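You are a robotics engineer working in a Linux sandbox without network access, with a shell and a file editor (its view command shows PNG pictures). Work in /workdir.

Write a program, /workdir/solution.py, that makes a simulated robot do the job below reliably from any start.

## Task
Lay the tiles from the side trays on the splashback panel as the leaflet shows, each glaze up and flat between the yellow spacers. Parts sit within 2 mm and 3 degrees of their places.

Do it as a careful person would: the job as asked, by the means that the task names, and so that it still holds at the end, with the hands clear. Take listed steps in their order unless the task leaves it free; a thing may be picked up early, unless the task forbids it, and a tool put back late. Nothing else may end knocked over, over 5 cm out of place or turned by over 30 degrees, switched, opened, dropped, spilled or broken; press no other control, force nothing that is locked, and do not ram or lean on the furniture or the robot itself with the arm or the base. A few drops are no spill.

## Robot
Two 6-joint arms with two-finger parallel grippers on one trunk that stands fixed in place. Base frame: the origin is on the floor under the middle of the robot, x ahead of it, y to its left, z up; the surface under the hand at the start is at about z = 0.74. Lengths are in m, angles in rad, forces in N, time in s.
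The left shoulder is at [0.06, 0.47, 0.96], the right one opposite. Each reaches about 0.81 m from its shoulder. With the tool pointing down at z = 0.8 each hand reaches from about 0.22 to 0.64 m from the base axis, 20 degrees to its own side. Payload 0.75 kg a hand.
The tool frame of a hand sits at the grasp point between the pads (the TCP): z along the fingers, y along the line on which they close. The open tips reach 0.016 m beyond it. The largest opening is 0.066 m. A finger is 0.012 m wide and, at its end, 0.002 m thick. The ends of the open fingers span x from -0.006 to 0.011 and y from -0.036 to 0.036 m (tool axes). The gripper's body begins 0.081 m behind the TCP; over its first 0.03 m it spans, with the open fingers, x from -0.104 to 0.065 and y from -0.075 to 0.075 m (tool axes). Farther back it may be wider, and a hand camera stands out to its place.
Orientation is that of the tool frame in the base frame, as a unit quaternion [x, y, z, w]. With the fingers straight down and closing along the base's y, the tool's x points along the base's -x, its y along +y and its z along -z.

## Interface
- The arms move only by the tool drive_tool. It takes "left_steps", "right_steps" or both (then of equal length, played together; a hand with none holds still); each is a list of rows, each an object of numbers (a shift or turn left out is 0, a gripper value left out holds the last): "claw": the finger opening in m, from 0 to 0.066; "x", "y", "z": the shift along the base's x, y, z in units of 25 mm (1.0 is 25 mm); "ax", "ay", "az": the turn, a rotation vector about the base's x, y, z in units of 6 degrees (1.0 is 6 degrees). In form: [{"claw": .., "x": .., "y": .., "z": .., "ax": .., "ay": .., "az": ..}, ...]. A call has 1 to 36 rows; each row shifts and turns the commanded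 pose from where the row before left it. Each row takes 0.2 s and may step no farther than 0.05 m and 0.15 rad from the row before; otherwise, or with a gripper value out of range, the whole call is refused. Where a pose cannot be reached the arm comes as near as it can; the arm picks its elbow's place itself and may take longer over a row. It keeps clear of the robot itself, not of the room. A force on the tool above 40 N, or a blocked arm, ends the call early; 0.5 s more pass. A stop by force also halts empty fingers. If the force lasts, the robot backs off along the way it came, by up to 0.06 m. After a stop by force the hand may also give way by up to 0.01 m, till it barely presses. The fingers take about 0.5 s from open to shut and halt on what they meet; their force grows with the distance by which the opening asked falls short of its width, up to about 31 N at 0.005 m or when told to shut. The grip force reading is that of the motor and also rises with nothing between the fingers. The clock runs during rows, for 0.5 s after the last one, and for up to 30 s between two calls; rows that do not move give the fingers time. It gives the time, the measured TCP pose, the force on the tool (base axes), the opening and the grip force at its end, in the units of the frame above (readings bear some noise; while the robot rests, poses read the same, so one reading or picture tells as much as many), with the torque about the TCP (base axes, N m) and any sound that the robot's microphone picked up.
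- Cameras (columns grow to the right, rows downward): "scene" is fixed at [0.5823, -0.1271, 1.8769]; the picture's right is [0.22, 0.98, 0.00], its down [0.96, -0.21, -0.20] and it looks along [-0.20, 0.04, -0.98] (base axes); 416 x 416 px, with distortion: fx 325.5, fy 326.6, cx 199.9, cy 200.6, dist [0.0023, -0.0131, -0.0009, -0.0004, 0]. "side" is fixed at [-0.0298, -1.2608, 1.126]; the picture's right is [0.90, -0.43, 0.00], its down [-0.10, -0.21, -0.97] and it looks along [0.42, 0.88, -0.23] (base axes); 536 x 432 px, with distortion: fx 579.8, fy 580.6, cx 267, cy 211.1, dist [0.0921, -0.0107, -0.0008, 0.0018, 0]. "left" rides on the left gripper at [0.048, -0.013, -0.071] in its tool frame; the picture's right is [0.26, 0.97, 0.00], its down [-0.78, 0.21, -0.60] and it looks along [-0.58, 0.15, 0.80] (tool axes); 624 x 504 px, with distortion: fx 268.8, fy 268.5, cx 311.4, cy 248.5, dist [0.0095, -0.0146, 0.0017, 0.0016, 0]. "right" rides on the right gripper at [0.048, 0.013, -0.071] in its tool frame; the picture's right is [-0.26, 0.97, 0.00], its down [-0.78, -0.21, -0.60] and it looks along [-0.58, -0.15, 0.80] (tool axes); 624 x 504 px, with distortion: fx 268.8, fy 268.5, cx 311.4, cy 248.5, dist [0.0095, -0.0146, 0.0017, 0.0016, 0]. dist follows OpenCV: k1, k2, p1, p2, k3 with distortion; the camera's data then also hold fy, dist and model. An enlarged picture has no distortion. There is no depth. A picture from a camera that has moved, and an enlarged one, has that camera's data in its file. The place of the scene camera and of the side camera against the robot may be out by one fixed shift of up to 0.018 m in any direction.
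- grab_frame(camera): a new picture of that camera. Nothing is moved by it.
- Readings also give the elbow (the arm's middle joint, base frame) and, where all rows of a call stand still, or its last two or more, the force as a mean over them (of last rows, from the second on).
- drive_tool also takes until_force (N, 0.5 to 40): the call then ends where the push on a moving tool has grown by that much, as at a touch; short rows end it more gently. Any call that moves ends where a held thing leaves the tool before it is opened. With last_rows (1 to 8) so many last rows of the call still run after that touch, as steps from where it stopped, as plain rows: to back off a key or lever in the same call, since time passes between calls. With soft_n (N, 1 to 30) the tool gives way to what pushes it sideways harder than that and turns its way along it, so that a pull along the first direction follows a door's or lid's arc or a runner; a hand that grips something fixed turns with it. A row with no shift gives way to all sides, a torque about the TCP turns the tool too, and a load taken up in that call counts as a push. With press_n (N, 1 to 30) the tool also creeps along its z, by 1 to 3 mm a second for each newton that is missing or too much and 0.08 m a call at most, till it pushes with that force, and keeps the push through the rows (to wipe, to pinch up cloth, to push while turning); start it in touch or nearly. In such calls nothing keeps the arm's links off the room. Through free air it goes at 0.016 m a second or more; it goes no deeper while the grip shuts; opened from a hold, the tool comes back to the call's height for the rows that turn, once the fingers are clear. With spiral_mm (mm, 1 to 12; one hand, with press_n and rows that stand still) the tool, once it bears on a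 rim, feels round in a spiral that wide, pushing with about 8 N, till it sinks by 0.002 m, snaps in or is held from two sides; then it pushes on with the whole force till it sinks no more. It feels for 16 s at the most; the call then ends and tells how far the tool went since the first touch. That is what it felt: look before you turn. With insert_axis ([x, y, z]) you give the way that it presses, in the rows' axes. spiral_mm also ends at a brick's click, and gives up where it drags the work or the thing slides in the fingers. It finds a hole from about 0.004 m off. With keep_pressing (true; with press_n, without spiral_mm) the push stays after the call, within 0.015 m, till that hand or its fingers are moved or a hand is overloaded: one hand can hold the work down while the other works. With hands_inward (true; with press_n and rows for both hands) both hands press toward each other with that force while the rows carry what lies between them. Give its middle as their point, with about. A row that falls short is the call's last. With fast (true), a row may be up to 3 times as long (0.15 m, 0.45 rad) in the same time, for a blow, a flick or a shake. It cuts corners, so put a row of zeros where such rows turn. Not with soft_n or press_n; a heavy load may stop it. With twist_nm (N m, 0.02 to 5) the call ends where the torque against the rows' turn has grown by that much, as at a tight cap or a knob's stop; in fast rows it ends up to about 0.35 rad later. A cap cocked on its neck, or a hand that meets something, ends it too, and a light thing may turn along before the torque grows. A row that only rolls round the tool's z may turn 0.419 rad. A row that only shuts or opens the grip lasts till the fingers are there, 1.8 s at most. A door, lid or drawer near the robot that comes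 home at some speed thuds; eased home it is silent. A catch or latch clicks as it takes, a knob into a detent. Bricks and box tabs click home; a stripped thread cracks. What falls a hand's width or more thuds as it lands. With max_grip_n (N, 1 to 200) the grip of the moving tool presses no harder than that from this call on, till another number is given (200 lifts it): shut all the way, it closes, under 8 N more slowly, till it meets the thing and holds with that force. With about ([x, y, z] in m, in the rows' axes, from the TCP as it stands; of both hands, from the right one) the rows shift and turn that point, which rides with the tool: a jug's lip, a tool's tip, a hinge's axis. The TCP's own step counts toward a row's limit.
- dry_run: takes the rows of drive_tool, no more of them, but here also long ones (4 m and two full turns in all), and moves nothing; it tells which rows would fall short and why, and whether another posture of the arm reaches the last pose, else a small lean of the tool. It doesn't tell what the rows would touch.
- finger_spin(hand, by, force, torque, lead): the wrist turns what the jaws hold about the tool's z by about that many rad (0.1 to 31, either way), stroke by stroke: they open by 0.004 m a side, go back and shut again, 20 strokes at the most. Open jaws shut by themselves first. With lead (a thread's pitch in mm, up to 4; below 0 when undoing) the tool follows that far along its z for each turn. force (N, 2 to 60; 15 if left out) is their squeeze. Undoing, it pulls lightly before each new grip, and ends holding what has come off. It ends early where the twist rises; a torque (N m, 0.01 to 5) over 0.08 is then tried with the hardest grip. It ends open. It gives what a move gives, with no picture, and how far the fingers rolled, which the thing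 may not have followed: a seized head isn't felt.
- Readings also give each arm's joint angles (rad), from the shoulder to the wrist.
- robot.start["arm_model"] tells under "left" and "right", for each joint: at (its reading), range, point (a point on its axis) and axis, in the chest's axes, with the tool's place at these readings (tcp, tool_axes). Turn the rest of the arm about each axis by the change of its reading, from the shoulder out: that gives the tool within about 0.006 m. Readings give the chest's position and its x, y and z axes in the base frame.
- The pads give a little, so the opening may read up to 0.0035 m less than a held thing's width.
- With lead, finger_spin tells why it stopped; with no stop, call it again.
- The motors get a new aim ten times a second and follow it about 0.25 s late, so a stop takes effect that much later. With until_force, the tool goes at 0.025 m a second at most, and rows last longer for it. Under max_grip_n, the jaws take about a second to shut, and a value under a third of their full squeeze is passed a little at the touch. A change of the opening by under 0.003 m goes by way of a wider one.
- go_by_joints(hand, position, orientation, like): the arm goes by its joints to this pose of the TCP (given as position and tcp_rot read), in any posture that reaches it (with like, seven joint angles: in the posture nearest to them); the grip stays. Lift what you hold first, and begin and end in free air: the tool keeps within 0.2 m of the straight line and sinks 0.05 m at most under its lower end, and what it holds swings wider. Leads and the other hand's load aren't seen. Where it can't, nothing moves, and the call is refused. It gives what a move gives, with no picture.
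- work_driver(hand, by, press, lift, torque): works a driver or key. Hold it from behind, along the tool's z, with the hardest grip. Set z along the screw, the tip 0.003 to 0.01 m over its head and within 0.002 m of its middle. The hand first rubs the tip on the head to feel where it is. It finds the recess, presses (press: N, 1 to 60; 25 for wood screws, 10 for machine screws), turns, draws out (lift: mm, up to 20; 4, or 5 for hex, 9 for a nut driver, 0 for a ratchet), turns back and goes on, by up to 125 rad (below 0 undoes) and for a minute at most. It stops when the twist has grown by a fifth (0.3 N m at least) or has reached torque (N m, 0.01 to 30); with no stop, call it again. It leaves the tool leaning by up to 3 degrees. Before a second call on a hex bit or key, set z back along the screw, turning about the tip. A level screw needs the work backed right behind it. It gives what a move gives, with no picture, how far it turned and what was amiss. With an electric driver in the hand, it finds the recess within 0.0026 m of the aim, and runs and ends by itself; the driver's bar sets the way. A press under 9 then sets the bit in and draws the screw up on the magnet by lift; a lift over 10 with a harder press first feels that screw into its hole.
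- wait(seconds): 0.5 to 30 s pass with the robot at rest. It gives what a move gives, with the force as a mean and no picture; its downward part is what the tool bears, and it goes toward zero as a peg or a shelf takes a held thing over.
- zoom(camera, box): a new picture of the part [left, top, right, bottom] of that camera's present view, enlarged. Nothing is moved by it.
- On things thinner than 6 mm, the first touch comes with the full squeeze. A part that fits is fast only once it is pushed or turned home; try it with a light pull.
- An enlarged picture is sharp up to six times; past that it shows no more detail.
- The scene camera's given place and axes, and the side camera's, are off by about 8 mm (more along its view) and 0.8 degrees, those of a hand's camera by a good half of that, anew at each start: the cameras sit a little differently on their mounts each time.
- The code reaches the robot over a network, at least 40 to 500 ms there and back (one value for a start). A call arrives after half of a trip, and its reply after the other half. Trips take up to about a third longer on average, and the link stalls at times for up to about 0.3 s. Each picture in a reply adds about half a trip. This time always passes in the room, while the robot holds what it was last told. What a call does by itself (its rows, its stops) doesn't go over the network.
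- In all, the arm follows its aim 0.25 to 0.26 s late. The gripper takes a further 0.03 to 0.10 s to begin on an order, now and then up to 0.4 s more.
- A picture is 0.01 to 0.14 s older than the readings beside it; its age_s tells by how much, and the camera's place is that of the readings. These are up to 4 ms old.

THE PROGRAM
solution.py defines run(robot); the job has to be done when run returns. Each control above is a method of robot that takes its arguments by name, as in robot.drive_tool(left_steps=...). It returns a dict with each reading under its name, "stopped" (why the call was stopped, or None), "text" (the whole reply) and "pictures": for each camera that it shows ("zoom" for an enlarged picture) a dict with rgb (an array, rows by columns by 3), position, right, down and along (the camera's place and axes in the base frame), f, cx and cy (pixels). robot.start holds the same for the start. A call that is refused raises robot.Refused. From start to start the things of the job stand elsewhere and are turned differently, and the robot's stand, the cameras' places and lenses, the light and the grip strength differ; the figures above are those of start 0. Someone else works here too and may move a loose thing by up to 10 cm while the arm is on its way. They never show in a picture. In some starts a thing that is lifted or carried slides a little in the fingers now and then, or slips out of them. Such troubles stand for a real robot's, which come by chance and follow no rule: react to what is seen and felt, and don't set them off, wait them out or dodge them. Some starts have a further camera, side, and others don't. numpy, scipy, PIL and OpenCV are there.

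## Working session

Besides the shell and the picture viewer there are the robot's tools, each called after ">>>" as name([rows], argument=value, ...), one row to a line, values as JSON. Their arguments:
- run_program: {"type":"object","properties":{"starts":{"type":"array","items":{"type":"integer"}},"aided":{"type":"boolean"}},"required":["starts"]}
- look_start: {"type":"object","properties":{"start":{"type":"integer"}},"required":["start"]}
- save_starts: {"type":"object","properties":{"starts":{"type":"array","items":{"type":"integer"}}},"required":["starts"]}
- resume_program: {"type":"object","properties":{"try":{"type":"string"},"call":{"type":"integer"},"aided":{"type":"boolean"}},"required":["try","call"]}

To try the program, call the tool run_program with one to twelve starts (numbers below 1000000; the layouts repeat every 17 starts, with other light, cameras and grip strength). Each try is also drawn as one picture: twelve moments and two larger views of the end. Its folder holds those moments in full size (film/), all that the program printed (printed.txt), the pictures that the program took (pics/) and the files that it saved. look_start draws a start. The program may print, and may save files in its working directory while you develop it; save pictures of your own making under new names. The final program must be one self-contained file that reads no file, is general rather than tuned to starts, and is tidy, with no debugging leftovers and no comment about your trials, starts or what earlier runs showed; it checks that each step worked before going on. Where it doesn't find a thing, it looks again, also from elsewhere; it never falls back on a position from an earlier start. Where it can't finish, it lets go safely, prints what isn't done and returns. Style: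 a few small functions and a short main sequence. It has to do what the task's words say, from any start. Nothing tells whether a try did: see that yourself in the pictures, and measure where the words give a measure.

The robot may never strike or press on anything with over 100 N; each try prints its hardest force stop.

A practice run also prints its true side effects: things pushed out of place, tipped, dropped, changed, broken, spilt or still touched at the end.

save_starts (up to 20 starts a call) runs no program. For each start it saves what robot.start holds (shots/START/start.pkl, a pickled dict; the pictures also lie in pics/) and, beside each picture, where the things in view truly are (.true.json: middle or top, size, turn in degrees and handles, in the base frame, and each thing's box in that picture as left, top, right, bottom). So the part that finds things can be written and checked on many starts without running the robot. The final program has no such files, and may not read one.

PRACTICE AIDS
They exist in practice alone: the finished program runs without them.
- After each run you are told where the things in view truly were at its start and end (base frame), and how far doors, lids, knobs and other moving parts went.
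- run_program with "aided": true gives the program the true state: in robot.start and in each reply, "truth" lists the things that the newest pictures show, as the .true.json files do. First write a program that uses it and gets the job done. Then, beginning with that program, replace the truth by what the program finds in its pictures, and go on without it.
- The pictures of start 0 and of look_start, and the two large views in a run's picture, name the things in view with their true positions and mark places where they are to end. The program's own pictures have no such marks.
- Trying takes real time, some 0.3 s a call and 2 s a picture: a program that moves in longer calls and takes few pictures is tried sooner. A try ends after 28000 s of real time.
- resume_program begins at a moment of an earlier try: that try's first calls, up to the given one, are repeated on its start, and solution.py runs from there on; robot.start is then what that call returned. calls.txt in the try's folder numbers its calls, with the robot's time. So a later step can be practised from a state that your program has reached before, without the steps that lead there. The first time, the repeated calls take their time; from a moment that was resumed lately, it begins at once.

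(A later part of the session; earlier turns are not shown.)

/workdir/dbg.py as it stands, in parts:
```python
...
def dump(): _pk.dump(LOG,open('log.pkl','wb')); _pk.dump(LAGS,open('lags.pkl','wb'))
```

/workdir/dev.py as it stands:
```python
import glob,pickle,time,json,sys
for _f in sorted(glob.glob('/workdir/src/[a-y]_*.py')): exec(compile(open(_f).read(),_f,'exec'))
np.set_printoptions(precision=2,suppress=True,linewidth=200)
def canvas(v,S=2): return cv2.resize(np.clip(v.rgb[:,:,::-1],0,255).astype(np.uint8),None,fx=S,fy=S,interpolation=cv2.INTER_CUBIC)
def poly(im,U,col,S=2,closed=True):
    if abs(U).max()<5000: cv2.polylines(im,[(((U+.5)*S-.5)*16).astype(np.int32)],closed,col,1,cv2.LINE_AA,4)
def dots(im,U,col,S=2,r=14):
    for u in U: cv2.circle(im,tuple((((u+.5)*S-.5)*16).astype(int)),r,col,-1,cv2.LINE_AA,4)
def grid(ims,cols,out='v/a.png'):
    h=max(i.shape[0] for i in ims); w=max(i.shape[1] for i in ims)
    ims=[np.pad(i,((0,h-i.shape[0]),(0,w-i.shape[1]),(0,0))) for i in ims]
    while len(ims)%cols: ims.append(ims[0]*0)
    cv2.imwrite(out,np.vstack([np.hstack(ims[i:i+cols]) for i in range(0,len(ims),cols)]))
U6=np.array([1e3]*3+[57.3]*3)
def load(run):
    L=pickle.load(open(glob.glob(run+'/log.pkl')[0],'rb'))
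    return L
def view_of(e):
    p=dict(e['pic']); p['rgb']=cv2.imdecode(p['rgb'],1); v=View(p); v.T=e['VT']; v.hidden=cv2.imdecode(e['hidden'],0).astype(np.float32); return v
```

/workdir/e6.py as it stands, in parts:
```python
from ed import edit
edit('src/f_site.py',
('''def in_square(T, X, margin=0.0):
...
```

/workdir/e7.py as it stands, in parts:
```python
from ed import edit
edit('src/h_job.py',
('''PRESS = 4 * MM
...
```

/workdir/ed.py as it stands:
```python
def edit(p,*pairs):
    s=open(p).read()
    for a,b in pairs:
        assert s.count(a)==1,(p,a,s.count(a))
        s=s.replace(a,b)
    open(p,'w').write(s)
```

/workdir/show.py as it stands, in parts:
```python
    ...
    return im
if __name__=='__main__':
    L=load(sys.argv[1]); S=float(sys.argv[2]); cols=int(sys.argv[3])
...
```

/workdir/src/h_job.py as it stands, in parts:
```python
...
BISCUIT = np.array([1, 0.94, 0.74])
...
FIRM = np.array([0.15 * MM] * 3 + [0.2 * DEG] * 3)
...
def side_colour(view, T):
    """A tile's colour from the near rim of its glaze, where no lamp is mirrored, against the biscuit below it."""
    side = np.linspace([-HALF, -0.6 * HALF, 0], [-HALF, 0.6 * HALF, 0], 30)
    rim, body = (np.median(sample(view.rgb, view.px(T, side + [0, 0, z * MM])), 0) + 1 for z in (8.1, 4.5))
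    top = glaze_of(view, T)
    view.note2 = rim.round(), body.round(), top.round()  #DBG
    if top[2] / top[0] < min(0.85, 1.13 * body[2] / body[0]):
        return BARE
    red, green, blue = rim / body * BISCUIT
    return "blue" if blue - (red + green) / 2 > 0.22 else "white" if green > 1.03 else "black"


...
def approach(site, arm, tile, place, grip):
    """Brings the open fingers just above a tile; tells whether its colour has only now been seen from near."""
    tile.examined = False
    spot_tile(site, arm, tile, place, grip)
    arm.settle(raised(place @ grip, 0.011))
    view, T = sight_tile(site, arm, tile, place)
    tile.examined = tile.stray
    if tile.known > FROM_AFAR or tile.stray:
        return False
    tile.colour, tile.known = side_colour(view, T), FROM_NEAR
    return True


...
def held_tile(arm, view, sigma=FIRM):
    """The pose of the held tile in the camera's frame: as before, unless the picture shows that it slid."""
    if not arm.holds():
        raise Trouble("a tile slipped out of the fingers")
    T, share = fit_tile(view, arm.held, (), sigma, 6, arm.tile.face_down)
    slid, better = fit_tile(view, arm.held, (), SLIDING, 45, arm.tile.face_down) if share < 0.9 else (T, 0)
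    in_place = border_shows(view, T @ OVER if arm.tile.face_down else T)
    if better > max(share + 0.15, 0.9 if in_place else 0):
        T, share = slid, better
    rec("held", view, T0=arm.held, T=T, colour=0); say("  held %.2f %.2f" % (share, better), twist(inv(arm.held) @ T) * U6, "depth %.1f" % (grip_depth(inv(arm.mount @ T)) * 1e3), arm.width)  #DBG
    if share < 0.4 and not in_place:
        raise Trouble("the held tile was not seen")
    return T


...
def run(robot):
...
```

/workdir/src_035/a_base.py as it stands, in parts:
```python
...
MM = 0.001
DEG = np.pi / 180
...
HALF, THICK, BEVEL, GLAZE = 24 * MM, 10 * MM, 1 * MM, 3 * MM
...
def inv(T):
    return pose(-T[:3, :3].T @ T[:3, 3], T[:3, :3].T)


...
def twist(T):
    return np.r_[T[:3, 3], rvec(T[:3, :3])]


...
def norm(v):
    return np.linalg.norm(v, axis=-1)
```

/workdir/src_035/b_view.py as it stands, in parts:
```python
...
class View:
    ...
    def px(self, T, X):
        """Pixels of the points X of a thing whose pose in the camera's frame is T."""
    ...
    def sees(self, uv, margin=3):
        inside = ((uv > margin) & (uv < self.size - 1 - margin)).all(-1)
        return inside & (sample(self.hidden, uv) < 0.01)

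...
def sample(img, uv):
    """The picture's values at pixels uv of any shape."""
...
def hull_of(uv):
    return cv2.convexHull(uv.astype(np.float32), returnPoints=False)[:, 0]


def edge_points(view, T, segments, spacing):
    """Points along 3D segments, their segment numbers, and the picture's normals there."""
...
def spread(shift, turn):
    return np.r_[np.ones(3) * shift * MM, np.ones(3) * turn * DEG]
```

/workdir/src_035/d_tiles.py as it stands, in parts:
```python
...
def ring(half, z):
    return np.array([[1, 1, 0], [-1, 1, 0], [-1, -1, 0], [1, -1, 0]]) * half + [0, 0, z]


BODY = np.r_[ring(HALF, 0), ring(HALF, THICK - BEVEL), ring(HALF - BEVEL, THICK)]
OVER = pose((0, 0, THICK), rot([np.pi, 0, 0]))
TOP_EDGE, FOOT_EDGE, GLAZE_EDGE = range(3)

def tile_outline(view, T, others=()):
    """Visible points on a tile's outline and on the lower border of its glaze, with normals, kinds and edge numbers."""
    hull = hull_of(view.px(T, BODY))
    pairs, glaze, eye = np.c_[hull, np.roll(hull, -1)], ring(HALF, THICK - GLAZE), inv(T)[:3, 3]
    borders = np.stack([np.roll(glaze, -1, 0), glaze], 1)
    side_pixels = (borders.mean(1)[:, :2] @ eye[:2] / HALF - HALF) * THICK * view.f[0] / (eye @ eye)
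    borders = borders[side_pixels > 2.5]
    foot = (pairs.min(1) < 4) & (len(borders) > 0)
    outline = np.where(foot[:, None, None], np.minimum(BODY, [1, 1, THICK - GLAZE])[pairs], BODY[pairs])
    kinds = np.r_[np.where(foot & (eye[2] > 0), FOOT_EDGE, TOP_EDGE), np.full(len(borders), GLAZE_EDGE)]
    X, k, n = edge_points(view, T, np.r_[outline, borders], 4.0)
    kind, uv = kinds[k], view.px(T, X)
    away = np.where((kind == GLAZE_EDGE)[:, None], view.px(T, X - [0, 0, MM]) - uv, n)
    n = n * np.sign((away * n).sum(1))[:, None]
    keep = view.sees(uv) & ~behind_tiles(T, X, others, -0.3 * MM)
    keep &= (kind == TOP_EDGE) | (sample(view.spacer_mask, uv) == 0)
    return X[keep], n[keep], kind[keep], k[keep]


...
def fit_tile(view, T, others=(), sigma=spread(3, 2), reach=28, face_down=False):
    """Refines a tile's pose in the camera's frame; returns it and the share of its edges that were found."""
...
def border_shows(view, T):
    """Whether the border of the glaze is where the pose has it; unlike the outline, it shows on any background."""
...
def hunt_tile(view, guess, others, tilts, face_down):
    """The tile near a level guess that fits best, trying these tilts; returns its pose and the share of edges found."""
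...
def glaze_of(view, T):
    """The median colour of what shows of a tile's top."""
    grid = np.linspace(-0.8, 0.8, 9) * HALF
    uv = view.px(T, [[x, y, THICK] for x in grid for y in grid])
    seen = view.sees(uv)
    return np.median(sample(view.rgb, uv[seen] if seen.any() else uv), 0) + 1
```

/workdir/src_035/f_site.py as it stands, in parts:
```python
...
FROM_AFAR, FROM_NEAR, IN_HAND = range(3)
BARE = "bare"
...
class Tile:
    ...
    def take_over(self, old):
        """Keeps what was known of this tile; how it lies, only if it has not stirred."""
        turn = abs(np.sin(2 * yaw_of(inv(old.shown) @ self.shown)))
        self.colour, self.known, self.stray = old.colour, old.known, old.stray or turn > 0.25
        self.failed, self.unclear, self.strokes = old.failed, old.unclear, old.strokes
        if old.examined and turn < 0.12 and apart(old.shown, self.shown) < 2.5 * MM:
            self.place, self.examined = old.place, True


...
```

View /workdir/v/a.png

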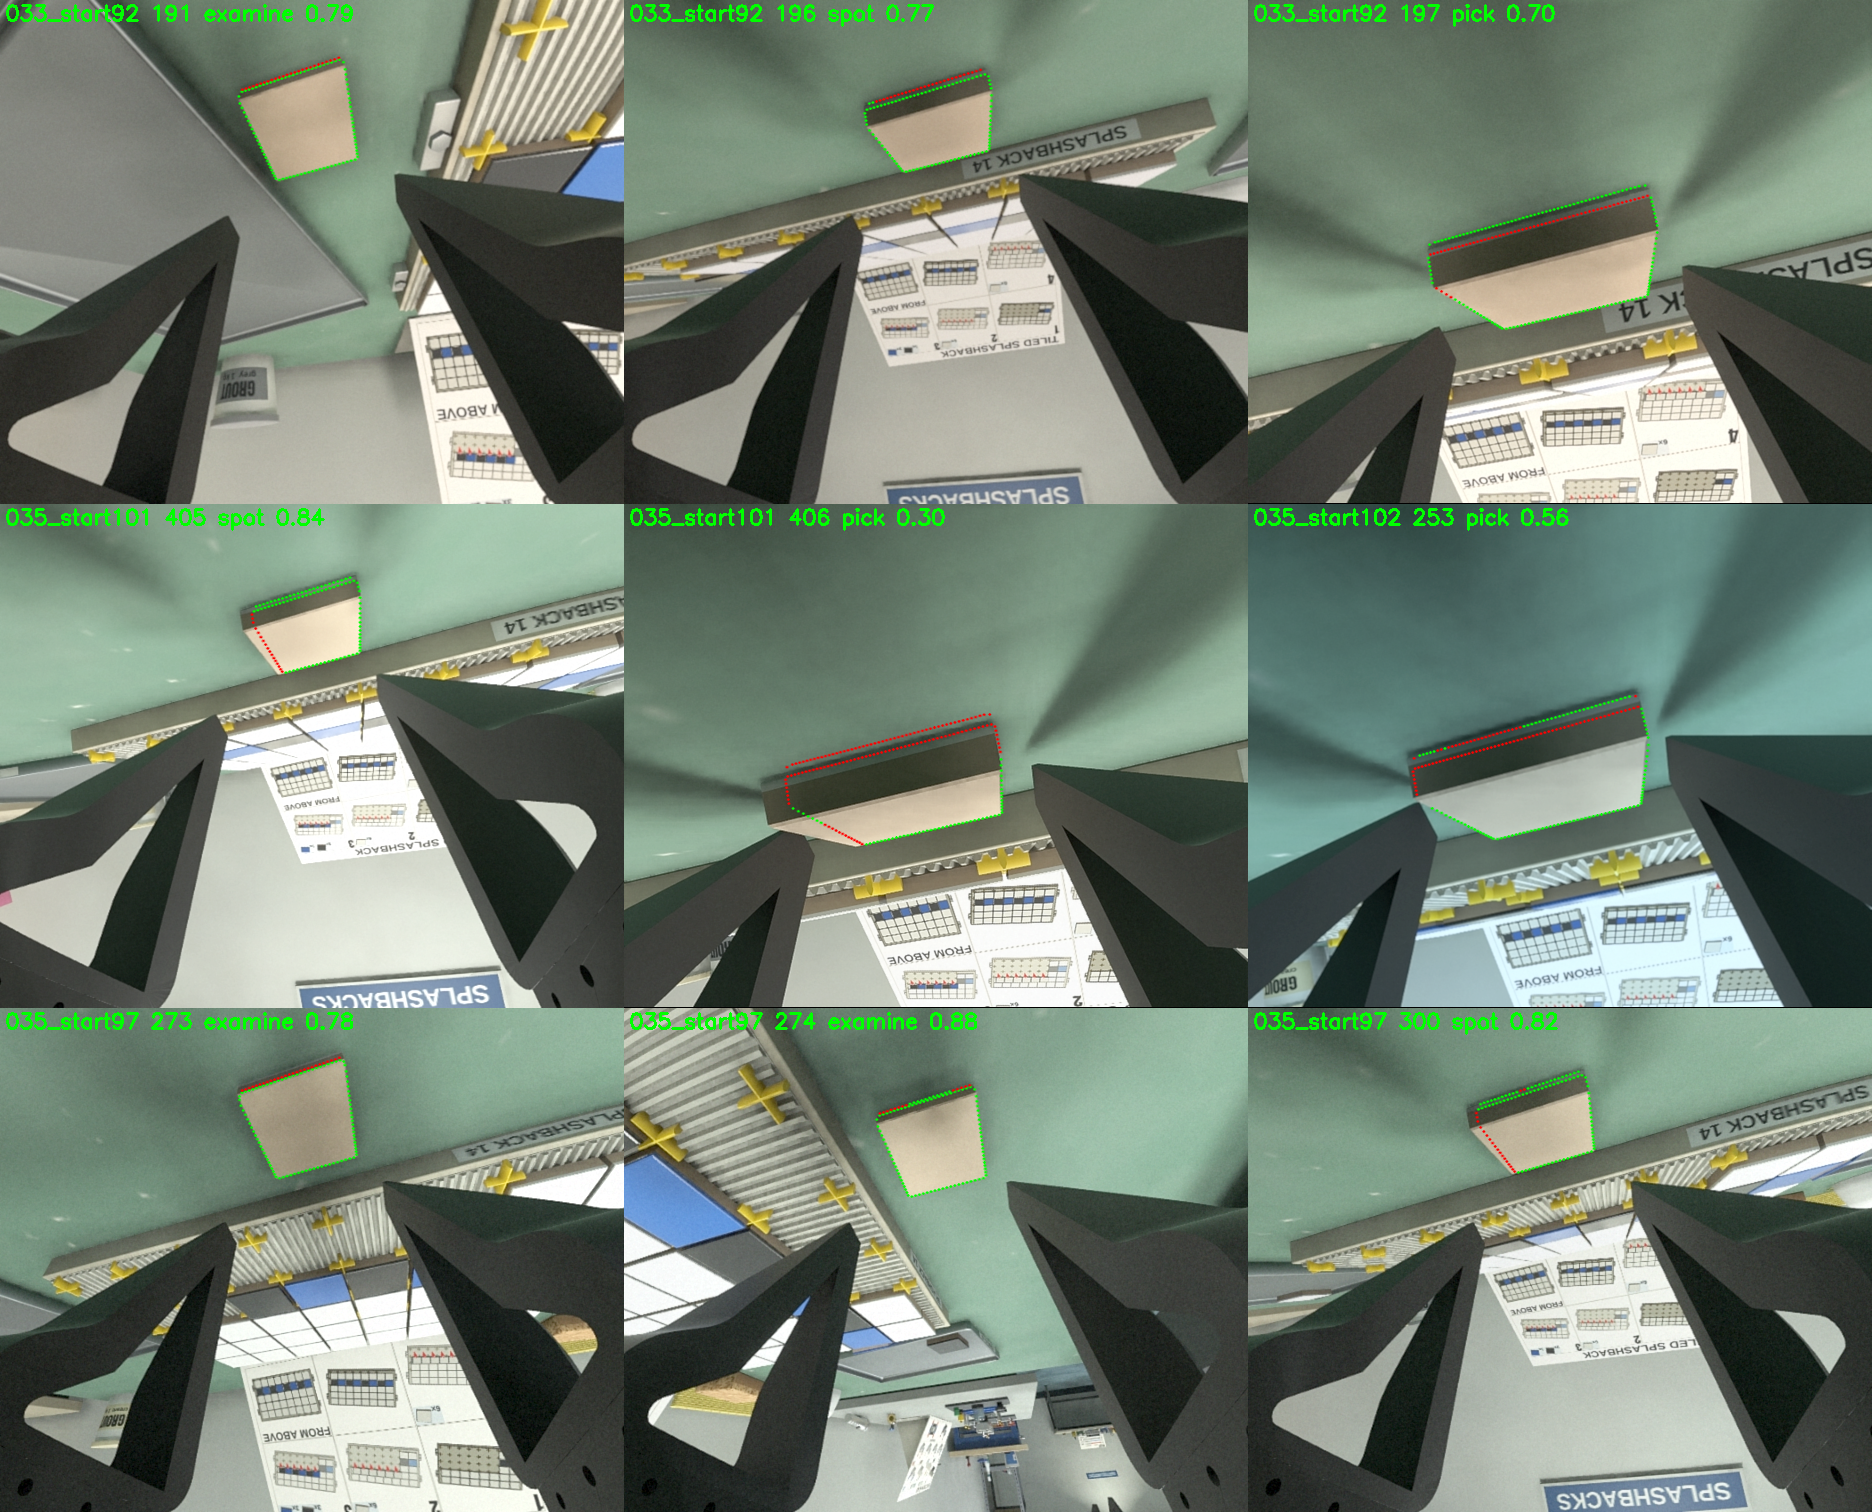

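```bash
cd /workdir; cat > p1.py <<'E'
from ed import edit
edit('src/d_tiles.py',
('''def tile_outline(view, T, others=()):
    """Visible points on a tile's outline and on the lower border of its glaze, with normals, kinds and edge numbers."""
    hull = hull_of(view.px(T, BODY))
    pairs, glaze, eye = np.c_[hull, np.roll(hull, -1)], ring(HALF, THICK - GLAZE), inv(T)[:3, 3]
    borders = np.stack([np.roll(glaze, -1, 0), glaze], 1)
    side_pixels = (borders.mean(1)[:, :2] @ eye[:2] / HALF - HALF) * THICK * view.f[0] / (eye @ eye)
    borders = borders[side_pixels > 2.5]
    foot = (pairs.min(1) < 4) & (len(borders) > 0)
    outline = np.where(foot[:, None, None], np.minimum(BODY, [1, 1, THICK - GLAZE])[pairs], BODY[pairs])
    kinds = np.r_[np.where(foot & (eye[2] > 0), FOOT_EDGE, TOP_EDGE), np.full(len(borders), GLAZE_EDGE)]
    X, k, n = edge_points(view, T, np.r_[outline, borders], 4.0)
''','''def tile_lines(view, T):
    """The lines that a tile shows, with their kinds: its outline and the border of its glaze, or else its back."""
    eye, hull = inv(T)[:3, 3], hull_of(view.px(T, BODY))
    back, borders = (np.stack([np.roll(X, -1, 0), X], 1) for X in (ring(HALF, 0), ring(HALF, THICK - GLAZE)))
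    if eye[2] < 0:
        return back, np.full(4, TOP_EDGE)
    side_pixels = (borders.mean(1)[:, :2] @ eye[:2] / HALF - HALF) * THICK * view.f[0] / (eye @ eye)
    borders, pairs = borders[side_pixels > 2.5], np.c_[hull, np.roll(hull, -1)]
    foot = (pairs.min(1) < 4) & (len(borders) > 0)
    outline = np.where(foot[:, None, None], np.minimum(BODY, [1, 1, THICK - GLAZE])[pairs], BODY[pairs])
    return np.r_[outline, borders], np.r_[np.where(foot, FOOT_EDGE, TOP_EDGE), np.full(len(borders), GLAZE_EDGE)]


def tile_outline(view, T, others=()):
    """Visible points on the lines of a tile, with normals, kinds and line numbers."""
    lines, kinds = tile_lines(view, T)
    X, k, n = edge_points(view, T, lines, 4.0)
'''))
edit('src/h_job.py',
('''    top = glaze_of(view, T)
    view.note2 = rim.round(), body.round(), top.round()  #DBG
    if top[2] / top[0] < min(0.85, 1.13 * body[2] / body[0]):
        return BARE
    red, green, blue = rim / body * BISCUIT
''','''    view.note2 = rim.round(), body.round(), glaze_of(view, T).round()  #DBG
    red, green, blue = rim / body * BISCUIT
    if blue < 0.84 * red and 0.75 < red < 1.25:
        return BARE
'''),
('''    if tile.known > FROM_AFAR or tile.stray:
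        return False
''','''    if tile.known > FROM_AFAR or tile.stray or side_colour(view, T) == BARE:
        return False
'''),
('''    in_place = border_shows(view, T @ OVER if arm.tile.face_down else T)
''','''    in_place = share > 0.6 if arm.tile.face_down else border_shows(view, T)
'''))
edit('src/f_site.py',
('''        self.colour, self.known, self.stray = old.colour, old.known, old.stray or turn > 0.25
''','''        if not self.face_down:
            self.colour, self.known = old.colour, old.known
        self.stray = old.stray or turn > 0.25 or self.face_down
'''))
E
python3 p1.py
cat > t55.py <<'E'
from dev import *
R=pickle.load(open('bare.pkl','rb')); ims=[]
for k,(r,i,e) in enumerate(R):
    if '102' in r and i>260: continue
    v=view_of(e); g=e['T0']; tag=e['tag']
    if tag=='examine': T,sh=hunt_tile(v,g,(),(12*DEG,26*DEG,42*DEG),True)
    elif tag=='spot': T,sh=hunt_tile(v,g,(),(),True)
    elif tag=='pick': T,sh=fit_tile(v,g,(),spread(2,1.2),18,True)
    else: T,sh=fit_tile(v,g,(),FIRM*[2,3,2,3,2,3],6,True)
    print(k,r[9:],i,tag,'%.2f'%sh,twist(inv(g)@T)*U6,'old',twist(inv(g)@e['T'])*U6,side_colour(v,T))
    e['N']=T
pickle.dump(R,open('bare2.pkl','wb'))
E
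python3 t55.py | sed -E 's/ +/ /g'
```

```text
0 92 191 examine 1.00 [ 1.66 0.54 -3.07 -0.01 -5.54 -0.02] old [ 2.5 0.64 -3.19 0.39 0.29 0.1 ] bare
1 92 192 spot 1.00 [-0.09 0.07 -0.4 -0.11 -0.41 0.08] old [ 0.22 0.02 -0.76 -0.31 -0.44 -0.04] bare
2 92 193 pick 1.00 [-0.23 -0.61 -0.1 0. -0.32 0.03] old [-0.1 -0.61 -0.14 -0.04 -0.1 0. ] bare
3 92 194 pick 1.00 [-0.3 0.18 -0.17 0.03 -0.36 -0.05] old [-0.24 0.19 -0.15 -0. -0.19 -0.08] bare
4 92 195 held 1.00 [-0.3 0.09 0.07 0.1 -0.13 -0.4 ] old [-0.31 0.08 0.12 0.07 0.01 -0.41] bare
5 92 196 spot 1.00 [-0.83 2.63 0.86 0.4 -1.02 -0.03] old [-0.9 2.64 0.95 0.45 -0.82 -0.05] bare
6 92 197 pick 1.00 [ 0.06 -0.38 0.28 -0.01 -0.22 0.11] old [-0.18 -0.36 0.19 0.03 -0.62 -0.17] bare
7 92 198 pick 1.00 [ 0.2 -0.87 0.24 -0.04 0.3 0.07] old [ 0.26 -0.8 0.15 -0.07 0.08 -0.2 ] bare
8 92 199 held 1.00 [ 0.01 0.06 0.11 -0.2 0.36 0.11] old [ 0.09 0.05 0.1 -0.09 0.35 0.11] bare
9 101 400 examine 1.00 [-1.19 -3.41 -5.8 -0.25 -0.08 0.94] old [-1.49 -3.46 -5.29 -0.44 0.32 0.88] bare
10 101 401 spot 1.00 [-0.06 0.24 0. -0.01 -0.18 0.06] old [ 0.11 0.25 -0.16 0.12 -0.19 0.11] bare
11 101 402 pick 0.93 [ 0.1 0.5 -0.22 0.21 -0.36 0.02] old [ 0.21 0.52 -0.25 0.27 -0.18 0.07] bare
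12 101 403 pick 1.00 [ 0.44 0.3 -0.5 -0.22 -0.67 -0.33] old [ 0.06 0.07 -0.07 0.08 -0.19 -0.05] bare
13 101 404 held 1.00 [-0.22 -0.05 0.02 -0. -0.19 0.1 ] old [-0.21 -0.06 0.06 0.01 -0.09 0.12] bare
14 101 405 spot 1.00 [ 1.39 3.76 0.1 -0.27 -0.39 0.05] old [12.66 5.04 -6.36 -0.91 -4.36 -0.84] bare
15 101 406 pick 0.53 [-1.42 -1.75 -2.81 0.03 -0.56 -0.01] old [ 1.35 -3.04 4.08 0.07 -0.7 0. ] bare
16 101 413 examine 1.00 [-1.17 4.06 -3.87 0.73 0.53 0.6 ] old [-1.14 4.05 -3.96 0.66 0.21 0.58] bare
17 101 414 examine 1.00 [13.71 3.28 -0.56 3.01 -0.94 1.65] old [16.2 2.82 -2.03 -0.22 4.93 0.34] bare
18 101 421 examine 1.00 [-1.84 4.47 -3.14 3.49 0.95 1.12] old [-1.44 4.11 -3.93 0.61 0.44 0.37] bare
19 101 422 spot 1.00 [-0.09 -0.02 -0.31 0.01 0.05 0.08] old [ 0.29 -0.1 -0.72 -0.29 0.29 -0.11] bare
20 101 423 pick 1.00 [ 0.38 0.08 0.46 -0.1 -0.71 0.04] old [ 0.49 0.07 0.42 -0.14 -0.55 -0. ] bare
21 101 424 pick 1.00 [-0.05 -0.04 0.01 -0.03 -0.28 0.13] old [ 0.04 -0.04 -0.01 -0.07 -0.12 0.08] bare
22 101 425 held 0.79 [ 0.73 0.11 0.82 -0.13 -0.41 -0.14] old [ 0.77 0.13 0.78 -0.13 -0.48 -0.1 ] bare
23 101 426 spot 1.00 [-4.38 -2.86 1.05 -0.31 0.62 0.46] old [ 7.18 -7.51 -5.79 1.35 -3.62 3.16] bare
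24 101 427 pick 0.47 [-0.47 -0.26 -0.76 -0.01 -0.18 -0.02] old [-1.98 -0.7 -4.96 -0.53 0.77 0.07] bare
25 101 434 examine 1.00 [ 0.85 6.18 -4.54 -3.47 0.19 -0.82] old [ 0.54 6.71 -4.02 0.89 0.47 0.14] bare
26 101 435 spot 1.00 [ 0.13 -0.1 -0.3 -0.16 0.02 -0.16] old [ 0.16 -0.1 -0.35 -0.18 -0.16 -0.17] bare
27 101 436 pick 1.00 [ 0.49 -0.69 0.11 -0.13 -0.11 0.12] old [ 0.61 -0.7 0.07 -0.17 0.06 0.07] bare
28 101 437 pick 0.99 [ 0.07 -0.46 -0.01 0.08 -0.36 -0.07] old [ 0.17 -0.47 -0.03 0.03 -0.21 -0.12] bare
29 101 438 held 0.81 [ 0.14 0.06 0.37 -0.1 -0.26 0.08] old [ 0.17 0.08 0.43 0.03 -0.27 0.06] bare
30 101 439 spot 1.00 [-4.4 -2.04 -2.36 -0.58 0.6 -0.49] old [-3.58 -2.07 -2.47 -0.61 1.39 -0.54] bare
31 101 440 pick 1.00 [-1.13 0.24 0.26 0.06 -0.67 0.06] old [-0.13 0.22 0.22 0.03 -0.03 -0.01] bare
32 101 441 pick 1.00 [-1.06 -0.3 -0. 0.12 -0.58 0.27] old [-0.14 -0.24 0.04 0.03 0.02 -0.02] bare
33 101 442 held 1.00 [-0.04 -0.3 -0.17 -0.23 -0.47 -0.12] old [ 3.99 -0.02 0.38 -0.17 -5.61 0.02] bare
34 102 245 examine 1.00 [ 1.22 -1.67 -6.84 0.05 -0.38 -0.63] old [ 1.31 -1.65 -7.08 0.18 -0.88 -0.57] bare
35 102 246 examine 1.00 [ 1.78 0.04 -9.25 0.08 2.12 -0.16] old [ 1.93 0.06 -9.45 0.23 1.96 -0.09] bare
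36 102 247 spot 1.00 [ 2.21 0.43 1.5 -0.76 -1.17 -0.15] old [ 1.9 0.43 1.85 -0.85 -0.95 -0.36] bare
37 102 248 pick 1.00 [-0.02 -0.84 0.8 -0.5 0.48 0.06] old [ 0.08 -0.83 0.77 -0.43 0.62 0.07] bare
38 102 249 pick 1.00 [ 0.1 0.02 0.12 -0.13 -0.24 -0.06] old [ 0.16 0.02 0.11 -0.09 -0.13 -0.03] bare
39 102 250 held 0.99 [-0.2 -0.15 -0.03 -0.24 -0.03 0.11] old [-0.19 -0.15 -0.01 -0.22 0.03 0.12] bare
40 102 251 spot 1.00 [-1.47 -0.89 0.95 0.49 -0.74 -0.5 ] old [-0.72 -0.88 0.92 0.36 0.23 -0.69] bare
41 102 252 pick 1.00 [-0.97 -0.24 0.05 0.19 -0.89 0. ] old [ 0.15 -0.24 0.02 0.15 -0.05 -0.08] bare
42 102 253 pick 1.00 [-1.06 -0.01 -0.01 0.14 -0.85 0.2 ] old [0.09 0.09 0.05 0.08 0.03 0.03] bare
43 102 254 held 1.00 [-0.05 0.02 -0.22 0.06 -0.87 0.01] old [-0.07 0.14 -0.03 0.11 -0.45 -0.14] bare
44 102 255 spot 1.00 [-0.9 -1.23 -0.12 0.06 -0.06 -0.35] old [-0.23 -1.38 0.04 -0.73 0.09 -0.5 ] bare
100 105 231 examine 1.00 [ 0.45 -1.94 -3.3 0.31 0.12 0.38] old [ 0.56 -1.96 -3.33 0.2 0.59 0.36] bare
101 105 232 examine 1.00 [ 2.61 -1.35 -1.46 1.22 -1.11 -0.21] old [ 7.38 -1.63 -1.48 0.51 5.87 -0.82] bare
102 105 240 pick 1.00 [-0.3 0.03 0.23 0.01 -0.61 0.14] old [-0.23 0.03 0.21 0.04 -0.53 0.15] bare
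103 105 241 pick 0.96 [ 0.05 0.21 -0.15 -0.01 -0.23 -0.15] old [ 0.07 0.21 -0.15 0.04 -0.19 -0.12] bare
104 105 242 held 0.99 [-0.03 -0.04 0.18 0.16 -0.03 0.09] old [-0.03 -0.04 0.19 0.19 0. 0.1 ] bare
105 105 243 spot 1.00 [-0.31 -1.21 2. 0.06 -0.59 -0.27] old [-0.34 -1.21 2.05 -0. -0.49 -0.33] bare
106 105 244 pick 1.00 [-0.4 -0.32 0.32 0.19 -0.12 0.04] old [ 0.34 -0.3 0.21 0.17 0.07 0. ] bare
107 105 245 pick 1.00 [-0.55 0.12 0.51 -0.01 -0.15 0.07] old [ 0.53 0.17 0.35 -0.01 -0.06 0.02] bare
108 105 246 held 1.00 [-0.02 -0.01 0.01 -0.02 -0.03 0. ] old [ -1.35 0. 5.35 -0.07 -11.69 -0.06] bare
109 105 247 examine 1.00 [ 0.51 0.38 -5.18 0.34 0.06 -0.59] old [ 0.06 0.46 -4.57 0.85 0.13 -0.49] bare
110 105 248 spot 1.00 [ 3.86 -2.49 -0.56 0.03 -0.82 -0.3 ] old [ 3.98 -2.5 -0.67 -0.04 -0.81 -0.36] bare
111 105 249 pick 0.97 [ 0.31 0.23 0.19 -0.17 -0.22 -0.01] old [ 0.43 0.23 0.16 -0.19 0.02 -0.03] bare
112 105 250 pick 1.00 [ 0.33 -0.21 -0.03 0.08 -0.37 -0.06] old [ 0.44 -0.22 -0.04 0.05 -0.17 -0.09] bare
113 105 251 held 0.83 [-0.03 -0.01 0.29 -0.13 -0.05 0.11] old [-0.06 -0.01 0.31 -0.15 -0.08 0.11] bare
114 105 252 spot 1.00 [ 0.62 -0.16 0.89 0.11 -0.32 0.14] old [ 0.45 -0.16 0.99 0.08 -0.23 0.12] bare
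115 105 253 pick 1.00 [ 0.32 0.04 0.43 0.02 -0.07 0.01] old [ 0.01 0.02 0.54 -0.04 0.01 -0.14] bare
116 105 254 pick 1.00 [ 0.11 -0.12 0.11 -0.01 -0.12 0.08] old [ 1.02 -0.03 -0.03 -0.01 -0.07 0.02] bare
117 105 255 held 1.00 [-0.02 0.12 -0.09 0.12 -0.04 0.06] old [ -0.48 0.02 5.02 -0.03 -11.8 -0.05] bare
118 109 180 examine 0.90 [ -1.14 -1.67 6.16 -15.71 5.32 0.68] old [ 1.3 -1.9 3.25 -15.31 8.95 0.26] white
119 109 181 spot 1.00 [ 2.53 -1.7 1.82 -1.01 -0.9 0.51] old [ 2.42 -1.68 2.01 -0.83 -0.69 0.48] bare
120 109 182 pick 0.95 [ 1.03 -0.32 -0.33 -0.02 -0.68 0.11] old [ 1.04 -0.31 -0.29 -0.02 -0.54 0.07] bare
121 109 183 pick 1.00 [ 0.17 -0.55 -0.14 -0.12 -0.21 -0.07] old [ 0.17 -0.55 -0.13 -0.08 -0.17 -0.07] bare
122 109 184 held 0.91 [ 0.12 0.22 0.2 0.31 0.14 -0.46] old [ 0.13 0.24 0.18 0.27 0.07 -0.47] bare
123 109 185 spot 1.00 [-0.79 -1.31 -0.13 0.48 -0.49 0.51] old [-1.07 -1.3 0.01 0.56 -0.38 0.46] bare
124 109 186 pick 1.00 [ 0.11 0.22 0.22 -0.02 -0.08 0.17] old [ 0.84 0.29 0.07 -0.02 0.01 0.09] bare
125 109 187 pick 1.00 [-0.43 -0.24 -0.03 0.13 -0.17 -0.02] old [ 0.51 -0.17 -0.14 0.13 -0.03 -0.03] bare
126 109 188 held 1.00 [ 0.01 -0.25 0.07 0.26 -0.04 -0.23] old [ 0.07 -0.24 0.25 0.32 0.39 -0.21] bare
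127 96 363 examine 1.00 [-1.56 -3.41 -3.44 2.79 -0.12 1.84] old [-1.29 -3.74 -3.94 0.36 0.34 1.29] bare
128 96 364 examine 1.00 [-1.34 6.89 -4.61 0.69 1.04 1.61] old [-0.93 6.84 -5.15 0.31 0.47 1.53] bare
129 96 365 spot 1.00 [ 4.92 -2.8 1.2 0.37 -0.62 -0.23] old [ 5.07 -2.82 1.12 0.26 -0.26 -0.3 ] bare
130 96 366 pick 1.00 [ 0.03 -0.17 -0.24 -0.11 -0.6 0.1 ] old [ 0.14 -0.18 -0.29 -0.17 -0.47 0.08] bare
131 96 367 pick 0.98 [ 0.2 -0.01 -0.06 -0.03 -0.47 -0.12] old [ 0.29 -0.01 -0.09 -0.08 -0.41 -0.14] bare
132 96 368 held 1.00 [-0.04 0.09 0.16 0.05 0.02 -0.22] old [ 0.03 0.1 0.14 0.02 0.05 -0.22] bare
133 97 260 examine 1.00 [ 1.61 -6.97 4.45 -1.06 -18.95 -2.22] old [ 1.98 -7.08 4.08 -1.54 -15.85 -2.43] bare
134 97 261 spot 1.00 [-0.01 -1.18 0.08 0.07 -3.23 0.03] old [ 1.5 -1.2 -0.83 -0.11 1.16 0.02] white
135 97 262 pick 0.85 [-2.31 0.85 1.74 0.99 -3.55 0.37] old [ 0.47 1.07 0.21 0.68 -0.29 0.21] blue
136 97 263 pick 0.84 [-2.73 -0.43 1.89 0.42 -3.37 0.26] old [ 1.4 -0.17 -0.14 0.37 -0.27 0.45] black
137 97 264 held 0.45 [ 0.1 0.1 0.08 0.12 -0.1 -0.03] old [-3.21 0.1 1. 0.09 -5.7 -0.12] bare
138 97 265 spot 1.00 [ 0.83 0.73 0.23 -0.19 -0.42 -0.38] old [11.26 -2.49 -5.65 0.43 -3.8 1.15] bare
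139 97 266 pick 0.55 [-0.35 2.97 -0.89 -0.01 -0.22 0.43] old [ 1.17 2.34 4.4 -0.43 0.24 -0.59] black
140 97 273 examine 1.00 [-3.33 4. -3.41 3.04 0.89 0.67] old [-1.16 3.52 -5.15 -0.25 6.07 -0.23] bare
141 97 274 examine 1.00 [ 9.08 5.66 -2.65 0.46 -0.15 -0.1 ] old [ 9.54 5.59 -3.36 0.11 -0.92 -0.26] bare
142 97 275 spot 1.00 [ 0.11 -0.16 -0.1 -0.03 1.25 -0.1 ] old [-0.23 -0.14 0.01 -0.03 0.16 0.08] white
143 97 276 pick 1.00 [-0.72 -0.13 0.01 0.09 0.08 0.06] old [-0.6 -0.14 -0.03 0.02 0.25 0.01] bare
144 97 277 pick 1.00 [-0.09 0.15 0.15 0.1 -0.29 0.06] old [ 0.01 0.15 0.14 0.06 -0.12 0.01] bare
145 97 278 held 0.90 [ 0.06 0.15 0.16 0.14 -0.21 -0.15] old [ 0.11 0.15 0.15 0.11 -0.14 -0.18] bare
146 97 279 spot 1.00 [-4.6 2.29 2.04 -0.39 0.68 -0.58] old [10.25 -2.57 -6.26 0.62 -4.36 1.5 ] bare
147 97 280 pick 0.79 [-0.29 -0.41 -2.74 -0.27 2.51 0.01] old [-1.16 -0.42 -3.38 -0.62 0.49 0.13] bare
148 97 287 examine 1.00 [-2.16 4.53 -4.25 -2.51 -0.01 -0.87] old [-2.1 4.8 -4.34 0.19 -0.1 -0.21] bare
149 97 288 examine 1.00 [ 9.81 4.99 -2.55 0.56 -0.12 0.06] old [ 9.98 4.99 -2.81 0.54 -0.46 -0.11] bare
150 97 295 examine 1.00 [-0.93 3.67 -5.41 -3.44 -0.33 -0.89] old [-1.49 4.11 -4.32 1.14 0.95 0.38] bare
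151 97 296 spot 1.00 [ 0.27 -0.36 -0.61 -0.04 -0.91 0.03] old [ 0.18 -0.34 -0.59 0.11 -1.19 -0.01] bare
152 97 297 pick 1.00 [ 1.23 -0.55 0.16 -0.58 -0.19 -0.25] old [ 1.34 -0.56 0.13 -0.6 -0.02 -0.3 ] bare
153 97 298 pick 1.00 [ 0.21 -0.37 -0.39 -0.12 -0.32 -0.01] old [ 0.29 -0.38 -0.4 -0.17 -0.16 -0.07] bare
154 97 299 held 0.99 [-0.14 0.01 0.13 -0.36 -0.1 -0.04] old [-0.11 0. 0.15 -0.35 0.01 -0.11] bare
155 97 300 spot 1.00 [-5.16 -1.98 -1.64 -0.44 -0.07 -0.23] old [ 2.92 -1.44 -6.58 -0.78 -3.16 -0.74] bare
156 97 301 pick 0.58 [-0.49 -0.94 -1.62 -0.04 -0.13 -0.12] old [ 1.27 -2.28 3.42 -0.02 0.63 -0.28] black
157 97 308 examine 1.00 [-3.13 4.79 -3.42 1.53 0.97 0.14] old [-2.57 4.7 -4.31 1.01 0.66 0.04] bare
158 97 309 spot 1.00 [ 0.49 -0.58 0.66 0.05 -0.11 -0.06] old [ 0.32 -0.55 0.77 0.26 -0.44 -0.07] bare
159 97 310 pick 1.00 [ 1.06 -0.88 0.12 -0.34 0.04 -0.16] old [ 1.17 -0.89 0.09 -0.37 0.18 -0.2 ] bare
160 97 311 pick 1.00 [-0.03 -0.04 -0.14 0.08 -0.13 0.12] old [ 0.06 -0.04 -0.15 0.04 0.03 0.09] bare
161 97 312 held 1.00 [-0.02 0.13 0.19 0.06 -0.11 -0.1 ] old [ 0.01 0.12 0.21 0.07 -0.02 -0.14] bare
162 97 313 spot 1.00 [-4.02 -1.27 2.61 -0.16 1.77 0.24] old [-3.31 -1.26 2.08 -0.35 1.19 -0.04] bare
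163 97 314 pick 0.98 [-0.55 -0.61 1.57 0.35 0.7 0.1 ] old [-0.42 -0.56 1.35 0.28 0.2 -0.03] bare
164 97 315 pick 1.00 [-0.37 -0.18 0.37 0.22 0.66 0.39] old [ 0.23 -0.03 -0.01 0.12 -0.01 -0.01] bare
165 97 316 held 1.00 [-0.05 0.08 0.08 0.04 0.71 0.06] old [-0.32 -0. 3.32 -0.2 -6.03 -0.02] bare
```

```bash
cd /workdir; grep -c STOOD runs/0[23]*/notes.txt | grep -v ':0'; ls -la runs/03[0-5]*/log.pkl | awk '{printf "%s %d  ", substr($9,6,12), $5/1e6}'; echo; grep -n "RESULT" runs/035_start99/notes.txt | grep -v " 0 True"; grep -c STEEP runs/03*/notes.txt | grep -v ':0' | tr '\n' ' '
```

```text
runs/031_start57/notes.txt:3
runs/031_start74/notes.txt:4
runs/031_start77/notes.txt:4
runs/031_start80/notes.txt:4
runs/031_start83/notes.txt:3
runs/032_start57/notes.txt:3
runs/032_start74/notes.txt:4
runs/032_start77/notes.txt:4
runs/032_start80/notes.txt:4
runs/032_start83/notes.txt:3
runs/032_start89/notes.txt:4
031_start57/ 16  031_start74/ 16  031_start77/ 21  031_start80/ 16  031_start83/ 18  032_start57/ 36  032_start74/ 37  032_start77/ 44  032_start80/ 38  032_start83/ 36  032_start89/ 33  033_start100 154  033_start101 164  033_start102 75  033_start103 73  033_start104 87  033_start105 84  033_start109 74  033_start92/ 90  033_start96/ 92  033_start97/ 91  033_start98/ 87  033_start99/ 135  034_start100 36  034_start101 32  034_start99/ 29  035_start100 59  035_start101 86  035_start102 108  035_start103 46  035_start104 41  035_start105 138  035_start109 56  035_start92/ 54  035_start96/ 119  035_start97/ 84  035_start98/ 86  035_start99/ 84  
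40:RESULT (2, 5) own 1 True log 9 40
113:RESULT (2, 2) rim 1 True log 82 105
214:RESULT (1, 5) corner 2 True log 147 205
232:RESULT (1, 4) None 1 True log 205 221
485:RESULT (0, 0) None 7 False log 402 459
runs/032_start57/notes.txt:10 runs/032_start74/notes.txt:14 runs/032_start77/notes.txt:12 runs/032_start80/notes.txt:3 runs/032_start83/notes.txt:10 runs/032_start89/notes.txt:6 runs/035_start101/notes.txt:3 runs/035_start103/notes.txt:3 runs/035_start92/notes.txt:1 runs/035_start96/notes.txt:2 runs/035_start97/notes.txt:7 runs/035_start98/notes.txt:19 runs/035_start99/notes.txt:1 
```

```bash
cd /workdir; cat > t56.py <<'E'
from dev import *
def surveys(run):
    L=load('runs/'+run.replace('_','_start')); out=[]; i=0
    while i<len(L):
        if all(e['tag']=='survey' and e['pic'] is not None and abs(e['VT'][2,3])>1.5 for e in L[i:i+6]) and len(L[i:i+6])==6: out.append((i,L[i:i+6])); i+=6
        else: i+=1
    return out
x,y=np.mgrid[0.22:0.8:MM,-0.66:0.66:MM]
def mosaic(views,z=0.758):
    X=np.dstack([x,y,np.full_like(x,z)]); tot=0; cnt=0
    for v in views:
        uv=v.px(inv(v.T),X); s=v.sees(uv)[...,None]; tot=tot+sample(v.rgb,uv)*s; cnt=cnt+s
    return tot/np.maximum(cnt,1)
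if __name__=='__main__':
    S=surveys(sys.argv[1]); print([i for i,_ in S])
    A=mosaic([view_of(e) for e in S[0][1]]); B=mosaic([view_of(e) for e in S[int(sys.argv[2])][1]])
    a,b=(np.log(cv2.GaussianBlur(M.astype(np.float32),(0,0),1.2)+15) for M in (A,B)); d=b-a
    lum=d.mean(2); ch=norm(d-lum[...,None])
    D=np.dstack([np.clip(-lum*400,0,255),np.clip(ch*1500,0,255),np.clip(lum*400,0,255)])
    grid([M[::-1,::-1,::-1].astype(np.uint8) for M in (A,B,D)],1)
E
python3 t56.py 035_99 -1
```

```text
[0, 9, 19, 82, 90, 147, 159, 170, 180, 190, 207, 404, 412, 420, 428, 436, 444, 453, 459]
```

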